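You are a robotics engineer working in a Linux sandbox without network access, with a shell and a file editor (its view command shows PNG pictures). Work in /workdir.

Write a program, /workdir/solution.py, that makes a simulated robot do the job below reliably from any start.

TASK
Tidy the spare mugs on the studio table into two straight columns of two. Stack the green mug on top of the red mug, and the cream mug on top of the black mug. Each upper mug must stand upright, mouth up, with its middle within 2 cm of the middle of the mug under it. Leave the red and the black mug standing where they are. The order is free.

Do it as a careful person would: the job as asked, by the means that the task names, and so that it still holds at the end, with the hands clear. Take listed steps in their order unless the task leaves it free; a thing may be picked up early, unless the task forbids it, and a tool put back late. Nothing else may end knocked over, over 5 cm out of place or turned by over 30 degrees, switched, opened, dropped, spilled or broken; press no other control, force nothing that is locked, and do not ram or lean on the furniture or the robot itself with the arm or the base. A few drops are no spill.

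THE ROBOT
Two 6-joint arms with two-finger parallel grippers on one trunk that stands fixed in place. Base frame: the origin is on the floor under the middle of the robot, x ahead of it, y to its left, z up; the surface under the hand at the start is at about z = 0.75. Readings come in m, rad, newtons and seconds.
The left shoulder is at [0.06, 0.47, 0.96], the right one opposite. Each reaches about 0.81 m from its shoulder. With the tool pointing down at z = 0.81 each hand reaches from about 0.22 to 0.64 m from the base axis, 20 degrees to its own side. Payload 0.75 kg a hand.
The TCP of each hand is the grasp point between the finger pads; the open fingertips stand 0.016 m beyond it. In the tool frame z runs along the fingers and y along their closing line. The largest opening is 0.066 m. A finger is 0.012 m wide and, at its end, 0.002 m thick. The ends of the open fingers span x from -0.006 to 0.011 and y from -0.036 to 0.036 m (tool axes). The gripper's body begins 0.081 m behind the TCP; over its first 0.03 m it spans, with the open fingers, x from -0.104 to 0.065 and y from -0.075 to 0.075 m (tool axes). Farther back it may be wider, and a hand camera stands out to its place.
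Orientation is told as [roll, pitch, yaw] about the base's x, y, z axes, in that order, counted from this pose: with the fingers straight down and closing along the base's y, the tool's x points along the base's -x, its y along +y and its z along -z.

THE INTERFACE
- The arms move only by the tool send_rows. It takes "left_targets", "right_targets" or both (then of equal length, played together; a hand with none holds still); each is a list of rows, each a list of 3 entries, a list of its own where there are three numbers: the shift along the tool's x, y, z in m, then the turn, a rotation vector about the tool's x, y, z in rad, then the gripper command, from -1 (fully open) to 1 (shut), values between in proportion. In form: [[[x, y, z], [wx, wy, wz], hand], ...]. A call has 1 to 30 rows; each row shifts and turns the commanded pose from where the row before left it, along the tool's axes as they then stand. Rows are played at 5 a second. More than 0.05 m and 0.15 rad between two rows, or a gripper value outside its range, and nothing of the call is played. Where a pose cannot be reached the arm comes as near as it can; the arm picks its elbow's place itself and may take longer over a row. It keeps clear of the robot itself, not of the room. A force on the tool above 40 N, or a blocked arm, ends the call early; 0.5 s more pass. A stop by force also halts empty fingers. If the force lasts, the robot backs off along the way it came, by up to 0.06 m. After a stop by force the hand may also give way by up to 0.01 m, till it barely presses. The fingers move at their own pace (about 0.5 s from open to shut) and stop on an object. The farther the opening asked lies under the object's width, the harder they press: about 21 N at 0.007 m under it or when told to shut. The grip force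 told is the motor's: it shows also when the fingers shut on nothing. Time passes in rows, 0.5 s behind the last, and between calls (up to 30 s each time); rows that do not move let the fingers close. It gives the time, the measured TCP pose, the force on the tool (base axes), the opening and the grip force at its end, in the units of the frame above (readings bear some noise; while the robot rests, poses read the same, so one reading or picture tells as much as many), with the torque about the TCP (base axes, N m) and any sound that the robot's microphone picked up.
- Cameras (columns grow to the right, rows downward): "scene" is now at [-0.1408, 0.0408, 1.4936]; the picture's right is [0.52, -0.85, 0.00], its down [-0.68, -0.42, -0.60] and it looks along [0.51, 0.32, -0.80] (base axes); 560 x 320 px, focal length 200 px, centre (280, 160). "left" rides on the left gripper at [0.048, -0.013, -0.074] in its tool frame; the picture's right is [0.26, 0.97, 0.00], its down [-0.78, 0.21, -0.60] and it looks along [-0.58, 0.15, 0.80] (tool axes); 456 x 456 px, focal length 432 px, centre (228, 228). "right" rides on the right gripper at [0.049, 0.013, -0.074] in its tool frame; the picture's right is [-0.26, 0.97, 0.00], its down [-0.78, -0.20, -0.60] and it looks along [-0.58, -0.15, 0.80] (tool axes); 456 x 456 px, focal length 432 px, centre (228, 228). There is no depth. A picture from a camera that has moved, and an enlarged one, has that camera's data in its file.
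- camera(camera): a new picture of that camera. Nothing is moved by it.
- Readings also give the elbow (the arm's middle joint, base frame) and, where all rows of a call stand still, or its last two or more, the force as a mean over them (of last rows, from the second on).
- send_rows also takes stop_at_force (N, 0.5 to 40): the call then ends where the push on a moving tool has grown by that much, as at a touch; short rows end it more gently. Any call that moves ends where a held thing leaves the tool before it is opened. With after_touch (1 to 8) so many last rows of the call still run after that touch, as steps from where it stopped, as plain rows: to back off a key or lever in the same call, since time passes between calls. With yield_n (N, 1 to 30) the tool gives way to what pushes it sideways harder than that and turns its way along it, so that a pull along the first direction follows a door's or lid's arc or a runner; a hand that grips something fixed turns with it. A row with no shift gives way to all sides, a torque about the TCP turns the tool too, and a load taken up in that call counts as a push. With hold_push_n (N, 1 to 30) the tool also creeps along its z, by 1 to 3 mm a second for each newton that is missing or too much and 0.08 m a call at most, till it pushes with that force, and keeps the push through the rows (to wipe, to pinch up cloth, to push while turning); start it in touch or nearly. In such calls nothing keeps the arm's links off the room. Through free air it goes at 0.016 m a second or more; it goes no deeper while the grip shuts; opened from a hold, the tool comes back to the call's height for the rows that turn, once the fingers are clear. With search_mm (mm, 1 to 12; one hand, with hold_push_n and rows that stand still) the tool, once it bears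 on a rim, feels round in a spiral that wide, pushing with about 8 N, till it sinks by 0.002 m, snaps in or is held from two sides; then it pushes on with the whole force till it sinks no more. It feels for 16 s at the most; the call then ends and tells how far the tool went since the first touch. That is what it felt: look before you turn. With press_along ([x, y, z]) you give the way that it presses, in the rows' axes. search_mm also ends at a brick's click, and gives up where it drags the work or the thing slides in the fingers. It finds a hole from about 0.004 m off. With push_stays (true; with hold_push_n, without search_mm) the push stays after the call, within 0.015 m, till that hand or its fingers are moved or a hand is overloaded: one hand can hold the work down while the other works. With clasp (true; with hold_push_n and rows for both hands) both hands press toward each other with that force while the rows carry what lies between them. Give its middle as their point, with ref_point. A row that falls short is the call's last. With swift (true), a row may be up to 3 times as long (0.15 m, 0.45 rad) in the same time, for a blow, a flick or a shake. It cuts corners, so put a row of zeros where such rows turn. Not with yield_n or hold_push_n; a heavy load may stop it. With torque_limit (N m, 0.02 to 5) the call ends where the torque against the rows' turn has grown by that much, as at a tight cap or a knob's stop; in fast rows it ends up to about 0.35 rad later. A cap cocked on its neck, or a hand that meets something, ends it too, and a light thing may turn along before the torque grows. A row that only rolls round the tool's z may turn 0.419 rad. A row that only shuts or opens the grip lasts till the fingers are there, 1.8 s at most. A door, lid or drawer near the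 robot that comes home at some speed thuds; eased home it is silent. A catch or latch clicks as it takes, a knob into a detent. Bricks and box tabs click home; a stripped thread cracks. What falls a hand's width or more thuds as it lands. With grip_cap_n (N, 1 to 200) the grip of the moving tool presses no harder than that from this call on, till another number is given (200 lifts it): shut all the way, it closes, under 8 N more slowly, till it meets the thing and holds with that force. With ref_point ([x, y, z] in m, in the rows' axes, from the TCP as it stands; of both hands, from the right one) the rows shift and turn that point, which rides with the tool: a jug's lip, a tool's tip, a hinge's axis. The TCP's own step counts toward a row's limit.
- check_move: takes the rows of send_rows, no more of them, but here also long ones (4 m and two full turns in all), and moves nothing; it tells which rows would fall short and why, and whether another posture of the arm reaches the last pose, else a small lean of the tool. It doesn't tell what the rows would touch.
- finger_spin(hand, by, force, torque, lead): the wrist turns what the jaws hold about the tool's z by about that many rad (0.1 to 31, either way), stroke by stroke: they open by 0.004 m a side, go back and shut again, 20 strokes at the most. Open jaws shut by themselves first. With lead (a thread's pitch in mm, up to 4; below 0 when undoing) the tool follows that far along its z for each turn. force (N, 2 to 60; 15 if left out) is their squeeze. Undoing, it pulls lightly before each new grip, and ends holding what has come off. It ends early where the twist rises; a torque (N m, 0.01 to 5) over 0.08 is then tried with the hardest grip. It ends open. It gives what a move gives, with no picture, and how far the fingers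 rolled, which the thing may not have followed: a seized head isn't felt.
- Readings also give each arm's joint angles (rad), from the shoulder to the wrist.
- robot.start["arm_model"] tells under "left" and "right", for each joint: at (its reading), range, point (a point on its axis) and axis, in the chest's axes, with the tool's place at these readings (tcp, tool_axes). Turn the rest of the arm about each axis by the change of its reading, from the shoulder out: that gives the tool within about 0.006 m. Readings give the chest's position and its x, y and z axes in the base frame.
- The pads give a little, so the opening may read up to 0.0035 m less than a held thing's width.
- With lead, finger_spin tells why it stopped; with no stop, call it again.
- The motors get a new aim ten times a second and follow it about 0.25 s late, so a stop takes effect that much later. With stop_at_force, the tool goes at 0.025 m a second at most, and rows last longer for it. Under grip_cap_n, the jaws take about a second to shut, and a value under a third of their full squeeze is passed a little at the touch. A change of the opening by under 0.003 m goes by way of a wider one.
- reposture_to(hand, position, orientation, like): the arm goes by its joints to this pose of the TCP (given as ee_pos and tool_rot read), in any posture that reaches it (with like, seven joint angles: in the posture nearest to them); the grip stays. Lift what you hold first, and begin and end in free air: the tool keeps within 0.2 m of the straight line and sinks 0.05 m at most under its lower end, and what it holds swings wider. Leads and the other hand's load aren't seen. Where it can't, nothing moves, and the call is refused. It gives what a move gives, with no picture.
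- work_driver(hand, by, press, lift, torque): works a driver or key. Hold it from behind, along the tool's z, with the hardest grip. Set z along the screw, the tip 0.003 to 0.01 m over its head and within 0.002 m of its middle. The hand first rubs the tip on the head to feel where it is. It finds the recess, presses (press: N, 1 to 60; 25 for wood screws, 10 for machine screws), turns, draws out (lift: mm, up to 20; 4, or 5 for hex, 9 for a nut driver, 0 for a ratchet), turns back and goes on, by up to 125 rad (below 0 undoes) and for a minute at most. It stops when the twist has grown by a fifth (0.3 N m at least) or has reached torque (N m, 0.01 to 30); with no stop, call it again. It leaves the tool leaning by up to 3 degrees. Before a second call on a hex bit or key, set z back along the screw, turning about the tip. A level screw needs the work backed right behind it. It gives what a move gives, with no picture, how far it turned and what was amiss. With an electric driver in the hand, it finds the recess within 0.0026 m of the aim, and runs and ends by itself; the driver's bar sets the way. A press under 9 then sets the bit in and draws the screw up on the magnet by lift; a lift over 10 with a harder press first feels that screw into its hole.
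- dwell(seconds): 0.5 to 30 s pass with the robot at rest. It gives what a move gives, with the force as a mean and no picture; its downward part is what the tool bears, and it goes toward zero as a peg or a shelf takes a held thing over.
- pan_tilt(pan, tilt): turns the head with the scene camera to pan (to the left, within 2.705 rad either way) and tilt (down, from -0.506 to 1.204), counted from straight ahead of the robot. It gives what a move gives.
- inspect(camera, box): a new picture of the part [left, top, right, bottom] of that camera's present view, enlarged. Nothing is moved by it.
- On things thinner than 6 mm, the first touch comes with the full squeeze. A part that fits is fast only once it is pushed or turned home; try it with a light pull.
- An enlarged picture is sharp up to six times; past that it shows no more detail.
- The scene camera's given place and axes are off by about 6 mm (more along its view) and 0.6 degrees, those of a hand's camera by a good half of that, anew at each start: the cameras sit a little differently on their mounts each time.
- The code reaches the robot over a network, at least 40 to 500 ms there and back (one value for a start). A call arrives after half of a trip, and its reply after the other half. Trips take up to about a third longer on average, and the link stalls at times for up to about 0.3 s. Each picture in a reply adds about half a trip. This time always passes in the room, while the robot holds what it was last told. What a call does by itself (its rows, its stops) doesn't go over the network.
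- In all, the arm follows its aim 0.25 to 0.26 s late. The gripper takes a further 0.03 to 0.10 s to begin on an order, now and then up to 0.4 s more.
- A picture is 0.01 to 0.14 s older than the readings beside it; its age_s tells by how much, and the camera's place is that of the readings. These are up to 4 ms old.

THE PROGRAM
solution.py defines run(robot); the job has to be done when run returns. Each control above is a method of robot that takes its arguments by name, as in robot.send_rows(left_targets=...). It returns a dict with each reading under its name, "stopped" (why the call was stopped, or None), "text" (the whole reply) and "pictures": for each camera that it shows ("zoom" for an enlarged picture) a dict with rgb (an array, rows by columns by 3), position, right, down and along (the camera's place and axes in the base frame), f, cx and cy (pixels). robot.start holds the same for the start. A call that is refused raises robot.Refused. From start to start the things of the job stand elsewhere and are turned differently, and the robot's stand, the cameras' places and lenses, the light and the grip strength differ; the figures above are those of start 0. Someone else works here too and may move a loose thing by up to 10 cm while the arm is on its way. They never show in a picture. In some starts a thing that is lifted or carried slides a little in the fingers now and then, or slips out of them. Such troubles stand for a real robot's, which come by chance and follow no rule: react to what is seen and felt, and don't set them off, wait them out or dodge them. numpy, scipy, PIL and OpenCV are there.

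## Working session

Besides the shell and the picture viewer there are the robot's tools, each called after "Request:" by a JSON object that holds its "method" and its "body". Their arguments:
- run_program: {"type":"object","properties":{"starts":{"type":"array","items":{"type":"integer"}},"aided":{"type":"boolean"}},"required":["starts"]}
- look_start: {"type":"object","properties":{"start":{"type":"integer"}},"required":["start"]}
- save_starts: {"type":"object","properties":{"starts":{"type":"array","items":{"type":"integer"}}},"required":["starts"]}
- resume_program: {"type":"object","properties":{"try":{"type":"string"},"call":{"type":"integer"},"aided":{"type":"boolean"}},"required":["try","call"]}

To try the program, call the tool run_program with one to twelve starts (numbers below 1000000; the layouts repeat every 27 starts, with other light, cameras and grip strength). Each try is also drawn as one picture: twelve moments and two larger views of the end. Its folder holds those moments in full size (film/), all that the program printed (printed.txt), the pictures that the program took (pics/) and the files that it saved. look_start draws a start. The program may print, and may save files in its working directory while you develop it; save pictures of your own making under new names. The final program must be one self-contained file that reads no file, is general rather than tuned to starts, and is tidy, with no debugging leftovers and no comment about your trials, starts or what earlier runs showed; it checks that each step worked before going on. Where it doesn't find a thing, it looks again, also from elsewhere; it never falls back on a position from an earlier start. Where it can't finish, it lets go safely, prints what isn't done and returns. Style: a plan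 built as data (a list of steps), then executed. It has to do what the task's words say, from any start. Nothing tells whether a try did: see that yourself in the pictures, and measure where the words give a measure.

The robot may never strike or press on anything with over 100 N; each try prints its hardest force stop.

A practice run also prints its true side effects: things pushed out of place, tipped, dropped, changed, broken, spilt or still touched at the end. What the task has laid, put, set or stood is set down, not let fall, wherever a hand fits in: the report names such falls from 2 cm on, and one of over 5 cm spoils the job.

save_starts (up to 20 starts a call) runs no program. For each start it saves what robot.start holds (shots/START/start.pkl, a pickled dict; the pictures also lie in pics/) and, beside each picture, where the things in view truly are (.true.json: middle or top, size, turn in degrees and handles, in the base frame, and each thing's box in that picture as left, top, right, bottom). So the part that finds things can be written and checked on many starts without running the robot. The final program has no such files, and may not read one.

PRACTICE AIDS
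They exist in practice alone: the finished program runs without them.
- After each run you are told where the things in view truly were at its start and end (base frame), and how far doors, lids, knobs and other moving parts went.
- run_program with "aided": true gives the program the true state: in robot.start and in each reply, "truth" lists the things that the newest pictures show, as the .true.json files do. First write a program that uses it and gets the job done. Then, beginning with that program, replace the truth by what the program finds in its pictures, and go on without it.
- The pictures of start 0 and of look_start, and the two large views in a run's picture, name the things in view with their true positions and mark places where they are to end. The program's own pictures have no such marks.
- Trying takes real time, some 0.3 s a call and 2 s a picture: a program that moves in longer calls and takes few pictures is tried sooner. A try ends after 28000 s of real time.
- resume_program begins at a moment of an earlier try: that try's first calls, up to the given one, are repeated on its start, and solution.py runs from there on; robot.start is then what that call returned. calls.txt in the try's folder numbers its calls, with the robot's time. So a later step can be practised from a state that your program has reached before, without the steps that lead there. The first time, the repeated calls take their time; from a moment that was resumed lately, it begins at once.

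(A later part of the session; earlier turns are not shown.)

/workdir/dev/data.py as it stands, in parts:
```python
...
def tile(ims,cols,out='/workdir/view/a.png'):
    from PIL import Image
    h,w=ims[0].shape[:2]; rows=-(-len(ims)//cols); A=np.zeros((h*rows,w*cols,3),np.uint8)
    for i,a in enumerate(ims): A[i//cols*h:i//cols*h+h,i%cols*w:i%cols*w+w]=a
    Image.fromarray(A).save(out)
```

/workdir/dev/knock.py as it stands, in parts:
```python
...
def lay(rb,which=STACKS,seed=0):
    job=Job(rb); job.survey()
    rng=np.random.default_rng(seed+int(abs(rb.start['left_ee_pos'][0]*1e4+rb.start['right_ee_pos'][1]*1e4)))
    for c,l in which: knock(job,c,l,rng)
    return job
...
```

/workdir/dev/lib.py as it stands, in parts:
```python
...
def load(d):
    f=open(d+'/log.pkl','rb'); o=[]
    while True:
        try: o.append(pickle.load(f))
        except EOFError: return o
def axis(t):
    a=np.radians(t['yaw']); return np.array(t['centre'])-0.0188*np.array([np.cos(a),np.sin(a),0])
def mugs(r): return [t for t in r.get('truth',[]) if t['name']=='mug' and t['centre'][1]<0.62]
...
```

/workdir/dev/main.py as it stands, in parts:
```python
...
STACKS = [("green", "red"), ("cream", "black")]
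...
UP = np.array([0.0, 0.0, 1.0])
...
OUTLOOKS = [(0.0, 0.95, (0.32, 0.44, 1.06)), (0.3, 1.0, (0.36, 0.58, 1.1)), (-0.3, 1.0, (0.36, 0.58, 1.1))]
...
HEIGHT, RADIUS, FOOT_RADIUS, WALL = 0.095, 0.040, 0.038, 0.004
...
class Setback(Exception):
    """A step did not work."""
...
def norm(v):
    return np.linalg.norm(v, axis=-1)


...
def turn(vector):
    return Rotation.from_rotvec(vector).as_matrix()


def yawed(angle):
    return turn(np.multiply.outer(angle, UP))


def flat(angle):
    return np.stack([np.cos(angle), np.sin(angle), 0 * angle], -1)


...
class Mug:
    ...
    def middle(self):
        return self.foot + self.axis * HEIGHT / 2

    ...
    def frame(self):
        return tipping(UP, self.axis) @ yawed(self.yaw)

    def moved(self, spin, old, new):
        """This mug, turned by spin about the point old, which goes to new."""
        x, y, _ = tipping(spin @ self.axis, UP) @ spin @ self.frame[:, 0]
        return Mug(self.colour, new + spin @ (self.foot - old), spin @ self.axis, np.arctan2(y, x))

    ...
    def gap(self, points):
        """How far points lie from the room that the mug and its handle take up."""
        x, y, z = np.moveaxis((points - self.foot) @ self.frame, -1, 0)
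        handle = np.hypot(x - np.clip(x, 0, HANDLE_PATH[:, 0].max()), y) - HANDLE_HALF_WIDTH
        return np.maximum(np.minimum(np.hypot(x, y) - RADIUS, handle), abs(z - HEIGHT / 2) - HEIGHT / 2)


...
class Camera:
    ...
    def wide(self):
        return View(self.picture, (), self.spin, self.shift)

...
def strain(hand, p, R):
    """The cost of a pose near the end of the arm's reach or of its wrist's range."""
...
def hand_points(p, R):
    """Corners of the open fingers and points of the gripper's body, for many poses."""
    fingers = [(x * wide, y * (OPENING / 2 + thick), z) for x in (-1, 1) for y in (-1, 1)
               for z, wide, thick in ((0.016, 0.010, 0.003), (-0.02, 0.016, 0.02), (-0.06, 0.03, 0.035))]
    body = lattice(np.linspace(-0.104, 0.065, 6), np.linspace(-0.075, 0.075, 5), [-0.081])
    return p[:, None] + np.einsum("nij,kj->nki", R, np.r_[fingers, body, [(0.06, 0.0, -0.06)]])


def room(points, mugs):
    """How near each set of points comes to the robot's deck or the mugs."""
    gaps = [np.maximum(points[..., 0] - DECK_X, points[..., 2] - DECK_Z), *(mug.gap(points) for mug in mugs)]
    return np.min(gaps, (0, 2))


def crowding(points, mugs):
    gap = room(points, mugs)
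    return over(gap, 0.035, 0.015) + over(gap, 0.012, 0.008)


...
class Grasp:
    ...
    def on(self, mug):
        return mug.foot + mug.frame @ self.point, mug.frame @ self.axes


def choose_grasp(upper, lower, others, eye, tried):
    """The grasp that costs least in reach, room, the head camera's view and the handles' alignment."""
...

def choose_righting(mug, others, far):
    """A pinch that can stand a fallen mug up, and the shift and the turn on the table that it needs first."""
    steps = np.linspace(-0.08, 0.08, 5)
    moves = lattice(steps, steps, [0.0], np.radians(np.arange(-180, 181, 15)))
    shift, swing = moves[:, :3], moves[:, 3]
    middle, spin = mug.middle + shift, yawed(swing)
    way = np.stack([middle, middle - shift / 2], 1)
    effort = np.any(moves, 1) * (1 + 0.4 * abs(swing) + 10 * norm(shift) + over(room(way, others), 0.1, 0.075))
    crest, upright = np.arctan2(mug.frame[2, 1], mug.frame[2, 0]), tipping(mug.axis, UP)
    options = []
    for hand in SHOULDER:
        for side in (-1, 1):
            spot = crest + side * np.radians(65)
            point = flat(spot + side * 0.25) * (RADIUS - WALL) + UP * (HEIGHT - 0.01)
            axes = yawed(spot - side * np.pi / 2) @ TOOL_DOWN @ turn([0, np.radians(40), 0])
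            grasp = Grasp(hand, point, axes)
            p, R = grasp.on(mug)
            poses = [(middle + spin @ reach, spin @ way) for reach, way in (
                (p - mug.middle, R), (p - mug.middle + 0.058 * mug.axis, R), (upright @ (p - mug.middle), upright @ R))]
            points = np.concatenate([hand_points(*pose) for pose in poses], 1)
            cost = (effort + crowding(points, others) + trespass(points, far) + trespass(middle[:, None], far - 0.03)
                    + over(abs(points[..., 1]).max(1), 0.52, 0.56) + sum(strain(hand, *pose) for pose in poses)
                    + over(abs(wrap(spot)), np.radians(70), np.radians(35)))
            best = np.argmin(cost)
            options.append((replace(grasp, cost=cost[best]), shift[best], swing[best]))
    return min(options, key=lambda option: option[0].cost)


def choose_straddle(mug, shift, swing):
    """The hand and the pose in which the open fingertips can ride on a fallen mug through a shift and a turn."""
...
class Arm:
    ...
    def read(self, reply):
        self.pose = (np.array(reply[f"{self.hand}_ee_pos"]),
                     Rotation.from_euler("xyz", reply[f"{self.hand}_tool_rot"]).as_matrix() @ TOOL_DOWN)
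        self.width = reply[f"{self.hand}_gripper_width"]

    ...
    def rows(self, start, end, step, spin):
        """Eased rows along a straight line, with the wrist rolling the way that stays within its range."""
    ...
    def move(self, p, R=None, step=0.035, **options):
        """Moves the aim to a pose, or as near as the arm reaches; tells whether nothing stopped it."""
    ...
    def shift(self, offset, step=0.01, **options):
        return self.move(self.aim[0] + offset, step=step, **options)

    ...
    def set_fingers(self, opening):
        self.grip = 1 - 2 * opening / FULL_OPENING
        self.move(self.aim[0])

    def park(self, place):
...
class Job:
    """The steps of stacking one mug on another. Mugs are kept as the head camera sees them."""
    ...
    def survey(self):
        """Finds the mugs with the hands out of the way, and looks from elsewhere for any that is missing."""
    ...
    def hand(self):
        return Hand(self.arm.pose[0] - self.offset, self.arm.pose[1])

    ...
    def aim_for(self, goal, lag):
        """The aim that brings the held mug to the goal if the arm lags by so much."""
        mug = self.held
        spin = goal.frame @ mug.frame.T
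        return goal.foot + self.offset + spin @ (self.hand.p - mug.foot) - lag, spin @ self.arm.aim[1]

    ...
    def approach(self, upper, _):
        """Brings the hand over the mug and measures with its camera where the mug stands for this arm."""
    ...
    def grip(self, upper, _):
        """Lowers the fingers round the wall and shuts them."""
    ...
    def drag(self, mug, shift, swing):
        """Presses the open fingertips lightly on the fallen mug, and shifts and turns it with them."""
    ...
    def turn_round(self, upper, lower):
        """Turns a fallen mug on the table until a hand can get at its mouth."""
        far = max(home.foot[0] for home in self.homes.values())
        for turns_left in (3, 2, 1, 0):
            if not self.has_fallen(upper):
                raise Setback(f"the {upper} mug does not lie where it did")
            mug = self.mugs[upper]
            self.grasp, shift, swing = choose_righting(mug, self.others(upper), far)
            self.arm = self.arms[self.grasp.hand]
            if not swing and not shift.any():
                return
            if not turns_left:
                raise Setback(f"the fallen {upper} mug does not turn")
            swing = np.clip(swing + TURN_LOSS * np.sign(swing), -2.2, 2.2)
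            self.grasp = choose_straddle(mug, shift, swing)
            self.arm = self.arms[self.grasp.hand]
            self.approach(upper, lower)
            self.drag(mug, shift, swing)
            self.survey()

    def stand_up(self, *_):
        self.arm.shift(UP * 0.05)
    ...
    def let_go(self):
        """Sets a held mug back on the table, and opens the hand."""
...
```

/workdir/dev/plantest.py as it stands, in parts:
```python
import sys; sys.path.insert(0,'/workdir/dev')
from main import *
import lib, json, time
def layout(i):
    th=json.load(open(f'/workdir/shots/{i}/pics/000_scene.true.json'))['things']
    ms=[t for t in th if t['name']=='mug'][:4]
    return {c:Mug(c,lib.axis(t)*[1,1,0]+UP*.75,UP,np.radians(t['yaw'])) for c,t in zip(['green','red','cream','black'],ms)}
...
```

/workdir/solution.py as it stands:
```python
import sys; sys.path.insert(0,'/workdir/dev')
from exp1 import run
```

```bash
cd /workdir/dev; python3 plantest.py > /tmp/new.txt; sed 's/from main import/from main_v4 import/' plantest.py > /tmp/pt4.py; python3 /tmp/pt4.py > /tmp/old.txt; diff /tmp/old.txt /tmp/new.txt && echo same
cat > t15.py <<'EOF'
from plantest import *
rng=np.random.default_rng(0); rows=[]
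for i in range(27):
    m=layout(i); far=max(x.foot[0] for x in m.values())
    for u,l in STACKS:
        others=[x for c,x in m.items() if c!=u] if u=='green' else [m['red'],m['black'],replace(m['red'],foot=m['red'].seat)]
        n=0
        while n<3:
            f=rng.uniform(0,0.6); mid=m[u].foot*(1-f)+m[l].foot*f+np.r_[rng.normal(0,0.04,2),0.039]; a=flat(rng.uniform(-np.pi,np.pi))
            mug=Mug(u,mid-a*HEIGHT/2,a); crest=np.arctan2(mug.frame[2,1],mug.frame[2,0]); mug.yaw=crest+rng.choice([-1,1])*np.radians(117)
            if room(np.array([[mug.foot,mug.top,mid]]),others)[0]<0.035 or mid[0]>far+0.08: continue
            n+=1; hist=[]
            for k in range(4):
                g,sh,sw=choose_righting(mug,others,far); hist.append((g.hand[0],round(g.cost,1),round(np.degrees(sw)),round(norm(sh),2)))
                if not sw and not sh.any(): break
                st=choose_straddle(mug,sh,np.clip(sw,-2.2,2.2)); hist[-1]+=(st.hand[0],round(st.cost,1))
                mug=mug.moved(yawed(np.clip(sw,-2,2)+rng.normal(0,0.12)),mug.middle,mug.middle+sh+np.r_[rng.normal(0,0.008,2),0])
            rows.append((i,u,mid[:2].round(2),len(hist)-1,hist[-1][1],round(np.degrees(np.arctan2(mug.axis[1],mug.axis[0]))),mug.middle[:2].round(2),hist))
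print('turns',np.bincount([r[3] for r in rows]),'final cost pct',np.percentile([r[4] for r in rows],[25,50,75,90,97,100]))
print('straddle cost',np.percentile([h[5] for r in rows for h in r[7] if len(h)>4],[50,90,100]))
for r in sorted(rows,key=lambda r:-r[4])[:6]+rows[::16]: print(*r[:7],[tuple(str(x) for x in h) for h in r[7]].__str__().replace("'",""))
EOF
python3 t15.py
```

```text
same
turns [ 1 91 53 17] final cost pct [ 0.4    1.2    2.075  3.7    5.185 10.9  ]
straddle cost [0.4 0.7 1.5]
14 cream [ 0.25 -0.21] 3 10.9 -83 [ 0.3  -0.22] [(r, 15.0, -150, 0.04, r, 0.7), (r, 13.7, -45, 0.0, r, 0.4), (r, 15.0, 15, 0.0, r, 0.4), (r, 10.9, 0, 0.0)]
15 cream [ 0.27 -0.29] 3 8.8 -84 [ 0.28 -0.34] [(r, 10.6, -120, 0.09, r, 1.0), (r, 7.8, 15, 0.06, r, 0.4), (r, 9.3, 0, 0.04, r, 0.3), (r, 8.8, 15, 0.04, r, 0.4)]
15 cream [ 0.31 -0.31] 3 7.8 100 [ 0.3  -0.43] [(r, 8.1, 15, 0.04, r, 0.3), (r, 9.3, 0, 0.04, r, 0.3), (r, 9.3, 165, 0.06, r, 0.3), (r, 7.8, 75, 0.0, r, 0.4)]
15 cream [ 0.28 -0.31] 3 7.1 89 [ 0.3  -0.43] [(r, 8.4, -135, 0.04, r, 0.6), (r, 6.9, 150, 0.08, r, 0.3), (r, 8.6, 30, 0.04, r, 0.4), (r, 7.1, 0, 0.0)]
14 cream [ 0.26 -0.29] 3 5.6 -95 [ 0.32 -0.38] [(r, 15.2, 30, 0.06, r, 0.3), (r, 5.1, -15, 0.04, r, 0.3), (r, 7.7, 0, 0.04, r, 0.3), (r, 5.6, 0, 0.04, r, 0.3)]
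19 green [0.35 0.46] 3 5.1 -113 [0.34 0.45] [(l, 5.2, 105, 0.04, l, 0.9), (l, 5.3, 0, 0.04, l, 0.3), (l, 5.0, -45, 0.0, l, 0.3), (l, 5.1, 0, 0.0)]
0 green [0.37 0.29] 1 0.4 83 [0.34 0.34] [(l, 2.5, -105, 0.06, l, 0.4), (l, 0.4, 0, 0.0)]
2 cream [ 0.29 -0.21] 1 1.0 -71 [ 0.34 -0.29] [(r, 3.1, -135, 0.09, r, 1.0), (r, 1.0, 0, 0.0)]
5 green [0.32 0.24] 3 3.0 100 [0.29 0.31] [(l, 4.5, -15, 0.06, l, 0.4), (l, 4.1, 0, 0.06, l, 0.3), (l, 3.5, -15, 0.0, l, 0.3), (l, 3.0, 0, 0.04, l, 0.3)]
8 green [0.48 0.27] 1 0.9 105 [0.4 0.3] [(l, 2.2, -30, 0.09, l, 0.5), (l, 0.9, 0, 0.0)]
10 cream [ 0.29 -0.32] 1 1.3 -77 [ 0.33 -0.31] [(r, 2.5, 90, 0.04, r, 0.3), (r, 1.3, 0, 0.0)]
13 green [0.3  0.39] 1 2.9 -94 [0.29 0.4 ] [(l, 4.8, 60, 0.0, l, 0.3), (l, 2.9, 0, 0.0)]
16 green [0.35 0.21] 1 0.4 80 [0.34 0.2 ] [(l, 1.6, 45, 0.0, l, 0.4), (l, 0.4, 0, 0.0)]
18 cream [ 0.27 -0.31] 3 3.4 -82 [ 0.32 -0.38] [(r, 5.0, -135, 0.06, r, 0.7), (r, 4.7, -30, 0.04, r, 0.3), (r, 4.1, 15, 0.0, r, 0.3), (r, 3.4, 0, 0.0)]
21 green [0.36 0.06] 2 1.3 68 [0.32 0.16] [(l, 6.0, 30, 0.09, l, 0.5), (l, 1.8, 0, 0.04, l, 0.4), (l, 1.3, 0, 0.0)]
24 green [0.42 0.31] 1 0.3 -95 [0.35 0.36] [(l, 2.9, -75, 0.09, l, 0.4), (l, 0.3, 0, 0.0)]
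26 cream [ 0.29 -0.26] 2 1.4 -90 [ 0.31 -0.3 ] [(r, 3.0, -135, 0.04, r, 0.8), (r, 2.1, -15, 0.0, r, 0.3), (r, 1.4, 0, 0.0)]
```

```bash
cd /workdir/dev; python3 - <<'EOF'
s=open('main.py').read()
def rep(old,new,count=1):
    global s
    assert s.count(old)==count,(s.count(old),old)
    s=s.replace(old,new)
rep("def choose_righting(mug, others, far):","def choose_righting(mug, others, far, reluctance):")
rep("effort = np.any(moves, 1) * (1 + 0.4","effort = np.any(moves, 1) * (reluctance + 0.4")
rep("for turns_left in (3, 2, 1, 0):","for reluctance in (1.5, 3, 6, 20):")
rep("choose_righting(mug, self.others(upper), far)","choose_righting(mug, self.others(upper), far, reluctance)")
rep('''            if not turns_left:
                raise Setback(f"the fallen {upper} mug does not turn")
''','')
rep('''            self.drag(mug, shift, swing)
            self.survey()
''','''            self.drag(mug, shift, swing)
            self.survey()
        raise Setback(f"the mouth of the fallen {upper} mug is out of reach")
''')
open('main.py','w').write(s)
EOF
cat > fallen.py <<'EOF'
"""Dev: lays the upper mugs down after the first survey, then lets the program go on."""
import sys; sys.path.insert(0,'/workdir/dev')
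import numpy as np, main, devtrace
from main import *
def knock(job,colour,lower,rng):
    for _ in range(3):
        m=job.mugs[colour]
        job.grasp=choose_grasp(m,job.mugs[lower],job.others(colour,lower),job.head.wide.eye,[]); arm=job.arm=job.arms[job.grasp.hand]
        try: job.approach(colour,lower); job.grip(colour,lower); break
        except Setback: job.let_go(); job.survey()
    for _ in range(500):
        a=rng.uniform(-180,180); d=flat(np.radians(a))
        mid=m.middle+UP*0.045-d*0.02+(job.mugs[lower].foot-m.foot)*rng.uniform(0,0.45)+np.r_[rng.normal(0,0.02,2),0]
        goal=m.moved(turn(np.cross(UP,d)*np.radians(66)),m.middle,mid)
        p,R=job.aim_for(goal,np.zeros(3)); pts=np.array([mid+d*k-UP*0.05 for k in (-0.05,0.03,0.07)])
        H=hand_points(np.array([p,p+goal.axis*0.07]),np.array([R,R]))
        if min(o.gap(pts).min() for o in job.others(colour))>0.055 and pts[:,0].min()>0.22 and pts[:,0].max()<m.foot[0]+0.06 and strain(arm.hand,p,R)<1.5 and crowding(H,job.others(colour)).max()<2: break
    arm.shift(UP*0.06,step=0.02); arm.move(p,R,step=0.02); job.hold=None
    arm.set_fingers(0.025); arm.shift(d*0.05+UP*0.01,step=0.02)
    arm.park(OUTLOOKS[0][2])
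def run(robot):
    rng=np.random.default_rng(int(abs(robot.start['left_ee_pos'][0]*1e4+robot.start['right_ee_pos'][1]*1e4)))
    def patch():
        f=Job.survey; done=[]
        def g(job):
            f(job)
            if not done:
                done.append(1)
                for c,l in STACKS: knock(job,c,l,rng); f(job)
        Job.survey=g
    devtrace.run(robot,patch)
EOF
printf "import sys; sys.path.insert(0,'/workdir/dev')\nfrom fallen import run\n" > ../solution.py
cat > fb.sh <<'EOF'
for d in /workdir/runs/$1_*; do echo "# $(basename $d)"; awk '/^== turn_round/{on=1} /^== prepare/{if(on)print ""; on=0} on&&!/survey|^==|nofit/{gsub(/ +/," "); printf "%s |", substr($0,1,110)} !on&&/^>> |Error|STOP/{gsub(/ +/," "); printf "%s |", substr($0,1,70)} END{print ""}' $d/out.txt; done
EOF
```

```text
(no output)
```

Request:
{"method": "run_program", "body": {"starts": [201,202,203], "aided": true}}

```text
start 201: the program ran to its end; ended at 216 s after 139 calls; force stops 0; side effects: none; picture: runs/022_start201/film.png
truly, at the start (base frame, m): mug middle [0.358, 0.278, 0.797], turned -90.0 degrees; mug middle [0.289, 0.127, 0.797], turned 88.0 degrees; mug middle [0.255, -0.325, 0.797], turned -90.0 degrees; mug middle [0.327, -0.067, 0.797], turned 114.0 degrees; host boom swivel middle [0.464, -0.137, 0.847], turned to -0.0 degrees (shut 0.0, open 40.0); guest boom swivel middle [0.454, 0.221, 0.847], turned to -0.0 degrees (shut 0.0, open 40.0); binder clip middle [0.46, -0.24, 0.758], turned -70.0 degrees; pen middle [0.53, -0.31, 0.755], turned -86.0 degrees; index card middle [0.48, 0.05, 0.75], its own corners [[0.439, 0.111, 0.75], [0.445, -0.015, 0.75], [0.521, -0.012, 0.75], [0.515, 0.115, 0.75]], 100% lying open;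 memory card middle [0.446, -0.402, 0.751], turned -98.0 degrees; host boom arm middle [0.716, -0.155, 0.939], turned to -0.0 degrees (shut 0.0, open 45.0); memory card middle [0.441, -0.447, 0.751], turned -78.0 degrees; sticky notes middle [0.48, 0.335, 0.755], turned -84.0 degrees
truly, at the end (base frame, m): mug middle [0.288, 0.127, 0.889], turned 89.0 degrees; mug middle [0.289, 0.127, 0.797], turned 88.0 degrees; mug middle [0.327, -0.067, 0.889], turned 114.0 degrees; mug middle [0.327, -0.067, 0.797], turned 115.0 degrees; guest fader middle [0.29, -0.585, 0.788], slid to 0.06 (shut 0.0, open 0.06); guest gain knob middle [0.363, -0.585, 0.789], turned to 135.0 degrees (shut 0.0, open 270.0); guest mute button middle [0.322, -0.585, 0.783], slid to -0.0 (shut 0.0, open 0.002); highlighter middle [0.452, 0.469, 0.758], turned 8.0 degrees; memory card middle [0.441, -0.447, 0.751], turned -78.0 degrees; memory card middle [0.446, -0.402, 0.751], turned -98.0 degrees; guest boom swivel middle [0.454, 0.221, 0.847], turned to -0.0 degrees (shut 0.0, open 40.0); highlighter cap middle [0.446, 0.516, 0.759], turned 8.0 degrees; host fader middle [0.29, -0.635, 0.788], slid to 0.06 (shut 0.0, open 0.06); host gain knob middle [0.363, -0.635, 0.789], turned to 135.0 degrees (shut 0.0, open 270.0); host mute button middle [0.322, -0.635, 0.783], slid to -0.0 (shut 0.0, open 0.002); recording console cord middle [0.454, -0.534, 0.758]
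truly, parts that move: host boom swivel turns from 0 (shut) to 40 (open) degrees: -0 at the start, -0 to -0 on the way, -0 at the end; guest boom swivel turns from 0 (shut) to 40 (open) degrees: -0 at the start, -0 to -0 on the way, -0 at the end; host boom arm turns from 0 (shut) to 45 (open) degrees: -0 at the start, -0 to -0 on the way, -0 at the end; dial turns from 0 (shut) to 355 (open) degrees: 0 at the start, 0 to 0 on the way, 0 at the end; guest gain knob turns from 0 (shut) to 270 (open) degrees: 135 at the start, 135 to 135 on the way, 135 at the end; guest fader slides from 0 (shut) to 60 (open) mm: 60 at the start, 60 to 60 on the way, 60 at the end; guest mute button slides from 0 (shut) to 2 (open) mm: -0 at the start, -0 to -0 on the way, -0 at the end; host gain knob turns from 0 (shut) to 270 (open) degrees: 135 at the start, 135 to 135 on the way, 135 at the end
green on red: done
cream on black: done

start 202: the program ran to its end; ended at 234 s after 143 calls; force stops 0; side effects: none; picture: runs/022_start202/film.png
truly, at the start (base frame, m): mug middle [0.315, 0.359, 0.797], turned -90.0 degrees; mug middle [0.264, 0.107, 0.797], turned 158.0 degrees; mug middle [0.278, -0.333, 0.797], turned -90.0 degrees; mug middle [0.244, -0.041, 0.797], turned -11.0 degrees; host boom swivel middle [0.464, -0.137, 0.847], turned to -0.0 degrees (shut 0.0, open 40.0); guest boom swivel middle [0.454, 0.221, 0.847], turned to -0.0 degrees (shut 0.0, open 40.0); binder clip middle [0.46, -0.24, 0.758], turned -70.0 degrees; index card middle [0.48, 0.05, 0.75], its own corners [[0.439, 0.111, 0.75], [0.445, -0.015, 0.75], [0.521, -0.011, 0.75], [0.515, 0.115, 0.75]], 100% lying open; pen middle [0.53, -0.31, 0.755], turned -86.0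 degrees; host boom arm middle [0.716, -0.155, 0.939], turned to -0.0 degrees (shut 0.0, open 45.0); memory card middle [0.446, -0.402, 0.751], turned -98.0 degrees; sticky notes middle [0.48, 0.335, 0.755], turned -84.0 degrees; memory card middle [0.441, -0.447, 0.751], turned -78.0 degrees; guest boom arm middle [0.71, 0.266, 0.948], turned to -0.0 degrees (shut 0.0, open 45.0)
truly, at the end (base frame, m): mug middle [0.264, 0.109, 0.887], turned 154.0 degrees; mug middle [0.265, 0.107, 0.797], turned 157.0 degrees; mug middle [0.244, -0.039, 0.889], turned -7.0 degrees; mug middle [0.244, -0.04, 0.797], turned -11.0 degrees; guest fader middle [0.29, -0.585, 0.788], slid to 0.06 (shut 0.0, open 0.06); guest gain knob middle [0.363, -0.585, 0.789], turned to 135.0 degrees (shut 0.0, open 270.0); guest mute button middle [0.322, -0.585, 0.783], slid to -0.0 (shut 0.0, open 0.002); memory card middle [0.441, -0.447, 0.751], turned -78.0 degrees; host fader middle [0.29, -0.635, 0.788], slid to 0.06 (shut 0.0, open 0.06); memory card middle [0.446, -0.402, 0.751], turned -98.0 degrees; host gain knob middle [0.363, -0.635, 0.789], turned to 135.0 degrees (shut 0.0, open 270.0); host mute button middle [0.322, -0.635, 0.783], slid to -0.0 (shut 0.0, open 0.002); recording console cord middle [0.454, -0.534, 0.758]; highlighter middle [0.452, 0.469, 0.758], turned 8.0 degrees; guest boom swivel middle [0.454, 0.221, 0.847], turned to -0.0 degrees (shut 0.0, open 40.0); highlighter cap middle [0.446, 0.516, 0.759], turned 8.0 degrees
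truly, parts that move: host boom swivel turns from 0 (shut) to 40 (open) degrees: -0 at the start, -0 to -0 on the way, -0 at the end; guest boom swivel turns from 0 (shut) to 40 (open) degrees: -0 at the start, -0 to -0 on the way, -0 at the end; host boom arm turns from 0 (shut) to 45 (open) degrees: -0 at the start, -0 to -0 on the way, -0 at the end; guest boom arm turns from 0 (shut) to 45 (open) degrees: -0 at the start, -0 to -0 on the way, -0 at the end; dial turns from 0 (shut) to 355 (open) degrees: 0 at the start, 0 to 0 on the way, 0 at the end; guest gain knob turns from 0 (shut) to 270 (open) degrees: 135 at the start, 135 to 135 on the way, 135 at the end; guest fader slides from 0 (shut) to 60 (open) mm: 60 at the start, 60 to 60 on the way, 60 at the end; guest mute button slides from 0 (shut) to 2 (open) mm: -0 at the start, -0 to -0 on the way, -0 at the end
green on red: done
cream on black: done

start 203: the program ran to its end; ended at 624 s after 553 calls; force stops 0; side effects: mug tipped; picture: runs/022_start203/film.png
truly, at the start (base frame, m): mug middle [0.289, 0.208, 0.797], turned -90.0 degrees; mug middle [0.339, -0.042, 0.797], turned 161.0 degrees; mug middle [0.231, -0.255, 0.797], turned -90.0 degrees; mug middle [0.345, -0.191, 0.797], turned -110.0 degrees; guest boom swivel middle [0.454, 0.121, 0.847], turned to -0.0 degrees (shut 0.0, open 40.0); host boom swivel middle [0.464, -0.237, 0.847], turned to -0.0 degrees (shut 0.0, open 40.0); index card middle [0.48, -0.05, 0.75], its own corners [[0.439, 0.011, 0.75], [0.445, -0.115, 0.75], [0.521, -0.111, 0.75], [0.515, 0.015, 0.75]], 100% lying open; sticky notes middle [0.48, 0.235, 0.755], turned -84.0 degrees; binder clip middle [0.46, -0.34, 0.758],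 turned -70.0 degrees; guest boom arm middle [0.71, 0.166, 0.948], turned to -0.0 degrees (shut 0.0, open 45.0); host boom arm middle [0.716, -0.255, 0.939], turned to -0.0 degrees (shut 0.0, open 45.0); highlighter middle [0.452, 0.369, 0.758], turned 8.0 degrees; marker pen middle [0.51, 0.36, 0.758], turned -5.0 degrees; pen middle [0.53, -0.41, 0.755], turned -86.0 degrees; memory card middle [0.446, -0.502, 0.751], turned -98.0 degrees; highlighter cap middle [0.446, 0.416, 0.759], turned 8.0 degrees
truly, at the end (base frame, m): mug middle [0.34, -0.04, 0.889], turned 155.0 degrees; mug middle [0.339, -0.042, 0.797], turned 161.0 degrees; mug middle [0.246, -0.225, 0.795], turned -66.0 degrees; mug middle [0.345, -0.191, 0.797], turned -110.0 degrees; dial middle [0.33, 0.58, 0.798], turned to 0.0 degrees (shut 0.0, open 355.0); kitchen timer middle [0.33, 0.58, 0.767], turned -80.0 degrees; guest gain knob middle [0.363, -0.685, 0.789], turned to 135.0 degrees (shut 0.0, open 270.0); tall glass middle [0.42, 0.74, 0.825], turned -90.0 degrees; guest fader middle [0.29, -0.685, 0.788], slid to 0.06 (shut 0.0, open 0.06); host gain knob middle [0.363, -0.735, 0.789], turned to 135.0 degrees (shut 0.0, open 270.0); mug middle [0.26, 0.73, 0.797], turned 110.0 degrees; sponge middle [0.46, 0.5, 0.766]; host fader middle [0.29, -0.735, 0.788], slid to 0.06 (shut 0.0, open 0.06); recording console cord middle [0.454, -0.634, 0.758]; memory card middle [0.441, -0.547, 0.751], turned -78.0 degrees; memory card middle [0.446, -0.502, 0.751], turned -98.0 degrees
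truly, parts that move: guest boom swivel turns from 0 (shut) to 40 (open) degrees: -0 at the start, -0 to -0 on the way, -0 at the end; host boom swivel turns from 0 (shut) to 40 (open) degrees: -0 at the start, -0 to -0 on the way, -0 at the end; guest boom arm turns from 0 (shut) to 45 (open) degrees: -0 at the start, -0 to -0 on the way, -0 at the end; host boom arm turns from 0 (shut) to 45 (open) degrees: -0 at the start, -0 to -0 on the way, -0 at the end; dial turns from 0 (shut) to 355 (open) degrees: 0 at the start, 0 to 0 on the way, 0 at the end; guest gain knob turns from 0 (shut) to 270 (open) degrees: 135 at the start, 135 to 135 on the way, 135 at the end; guest fader slides from 0 (shut) to 60 (open) mm: 60 at the start, 60 to 60 on the way, 60 at the end; guest mute button slides from 0 (shut) to 2 (open) mm: -0 at the start, -0 to -0 on the way, -0 at the end
Setback: the fingers do not hold the mug's wall.
Setback: no standing cream mug is in sight.
Setback: no standing cream mug is in sight.
Setback: no standing cream mug is in sight.
Setback: no standing cream mug is in sight.
Setback: no standing cream mug is in sight.
Setback: no standing cream mug is in sight.
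Setback: no standing cream mug is in sight.
Setback: no standing cream mug is in sight.
green on red: done
cream on black: NOT done
```

```bash
cd /workdir; sh dev/fb.sh 022; grep -h "end\|release" -A1 runs/022_start202/out.txt | grep " w " ; grep "survey green" runs/022_start202/out.txt | tail -1; cd dev; python3 - <<'EOF'
from data import *
from PIL import Image
L=lib.load('/workdir/runs/022_start203'); print([t for k,kw,r in L[-40:] for t in lib.mugs(r) if t['tilt']>20][-1])
ims=[]
for r in ('201','202','203'):
    fs=sorted(glob.glob('/workdir/runs/022_start%s/film/*.png'%r))
    for f in (fs[4],fs[-1]): ims.append(np.array(Image.open(f).convert('RGB').crop((130,130,510,290)).resize((570,240),Image.LANCZOS)))
tile(ims,2)
EOF
```

```text
# 022_start201
>> green on red: done |>> cream on black: done |
# 022_start202
 STOP None reach |>> green on red: done |>> cream on black: done |
# 022_start203
 STOP None reach | STOP stopped in row 11 (left hand): the held thing left the tool; the |>> Setback: the fingers do not hold the mug's wall. |>> Setback: no standing cream mug is in sight. |>> Setback: no standing cream mug is in sight. |>> Setback: no standing cream mug is in sight. |>> Setback: no standing cream mug is in sight. |>> Setback: no standing cream mug is in sight. |>> Setback: no standing cream mug is in sight. |>> Setback: no standing cream mug is in sight. |>> Setback: no standing cream mug is in sight. |>> green on red: done |>> cream on black: NOT done |
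   w 0.0399 T mid[  -1.4    1.1   -1.5] tilt 5
   w 0.0395 T mid[  -0.2   -0.3    0.5] tilt 1
   survey green [   1.0   -1.6    0.2] tilt 4.3 yaws 152 157 T mid[  -1.4    1.1   -1.5] tilt 5 154.0 157.0
{'name': 'mug', 'centre': [0.246, -0.225, 0.795], 'size': [0.116, 0.078, 0.095], 'yaw': -66.0, 'tilt': 41, 'foot_top_z': [0.717, 0.873], 'handles': [[0.263, -0.268, 0.767]]}
```

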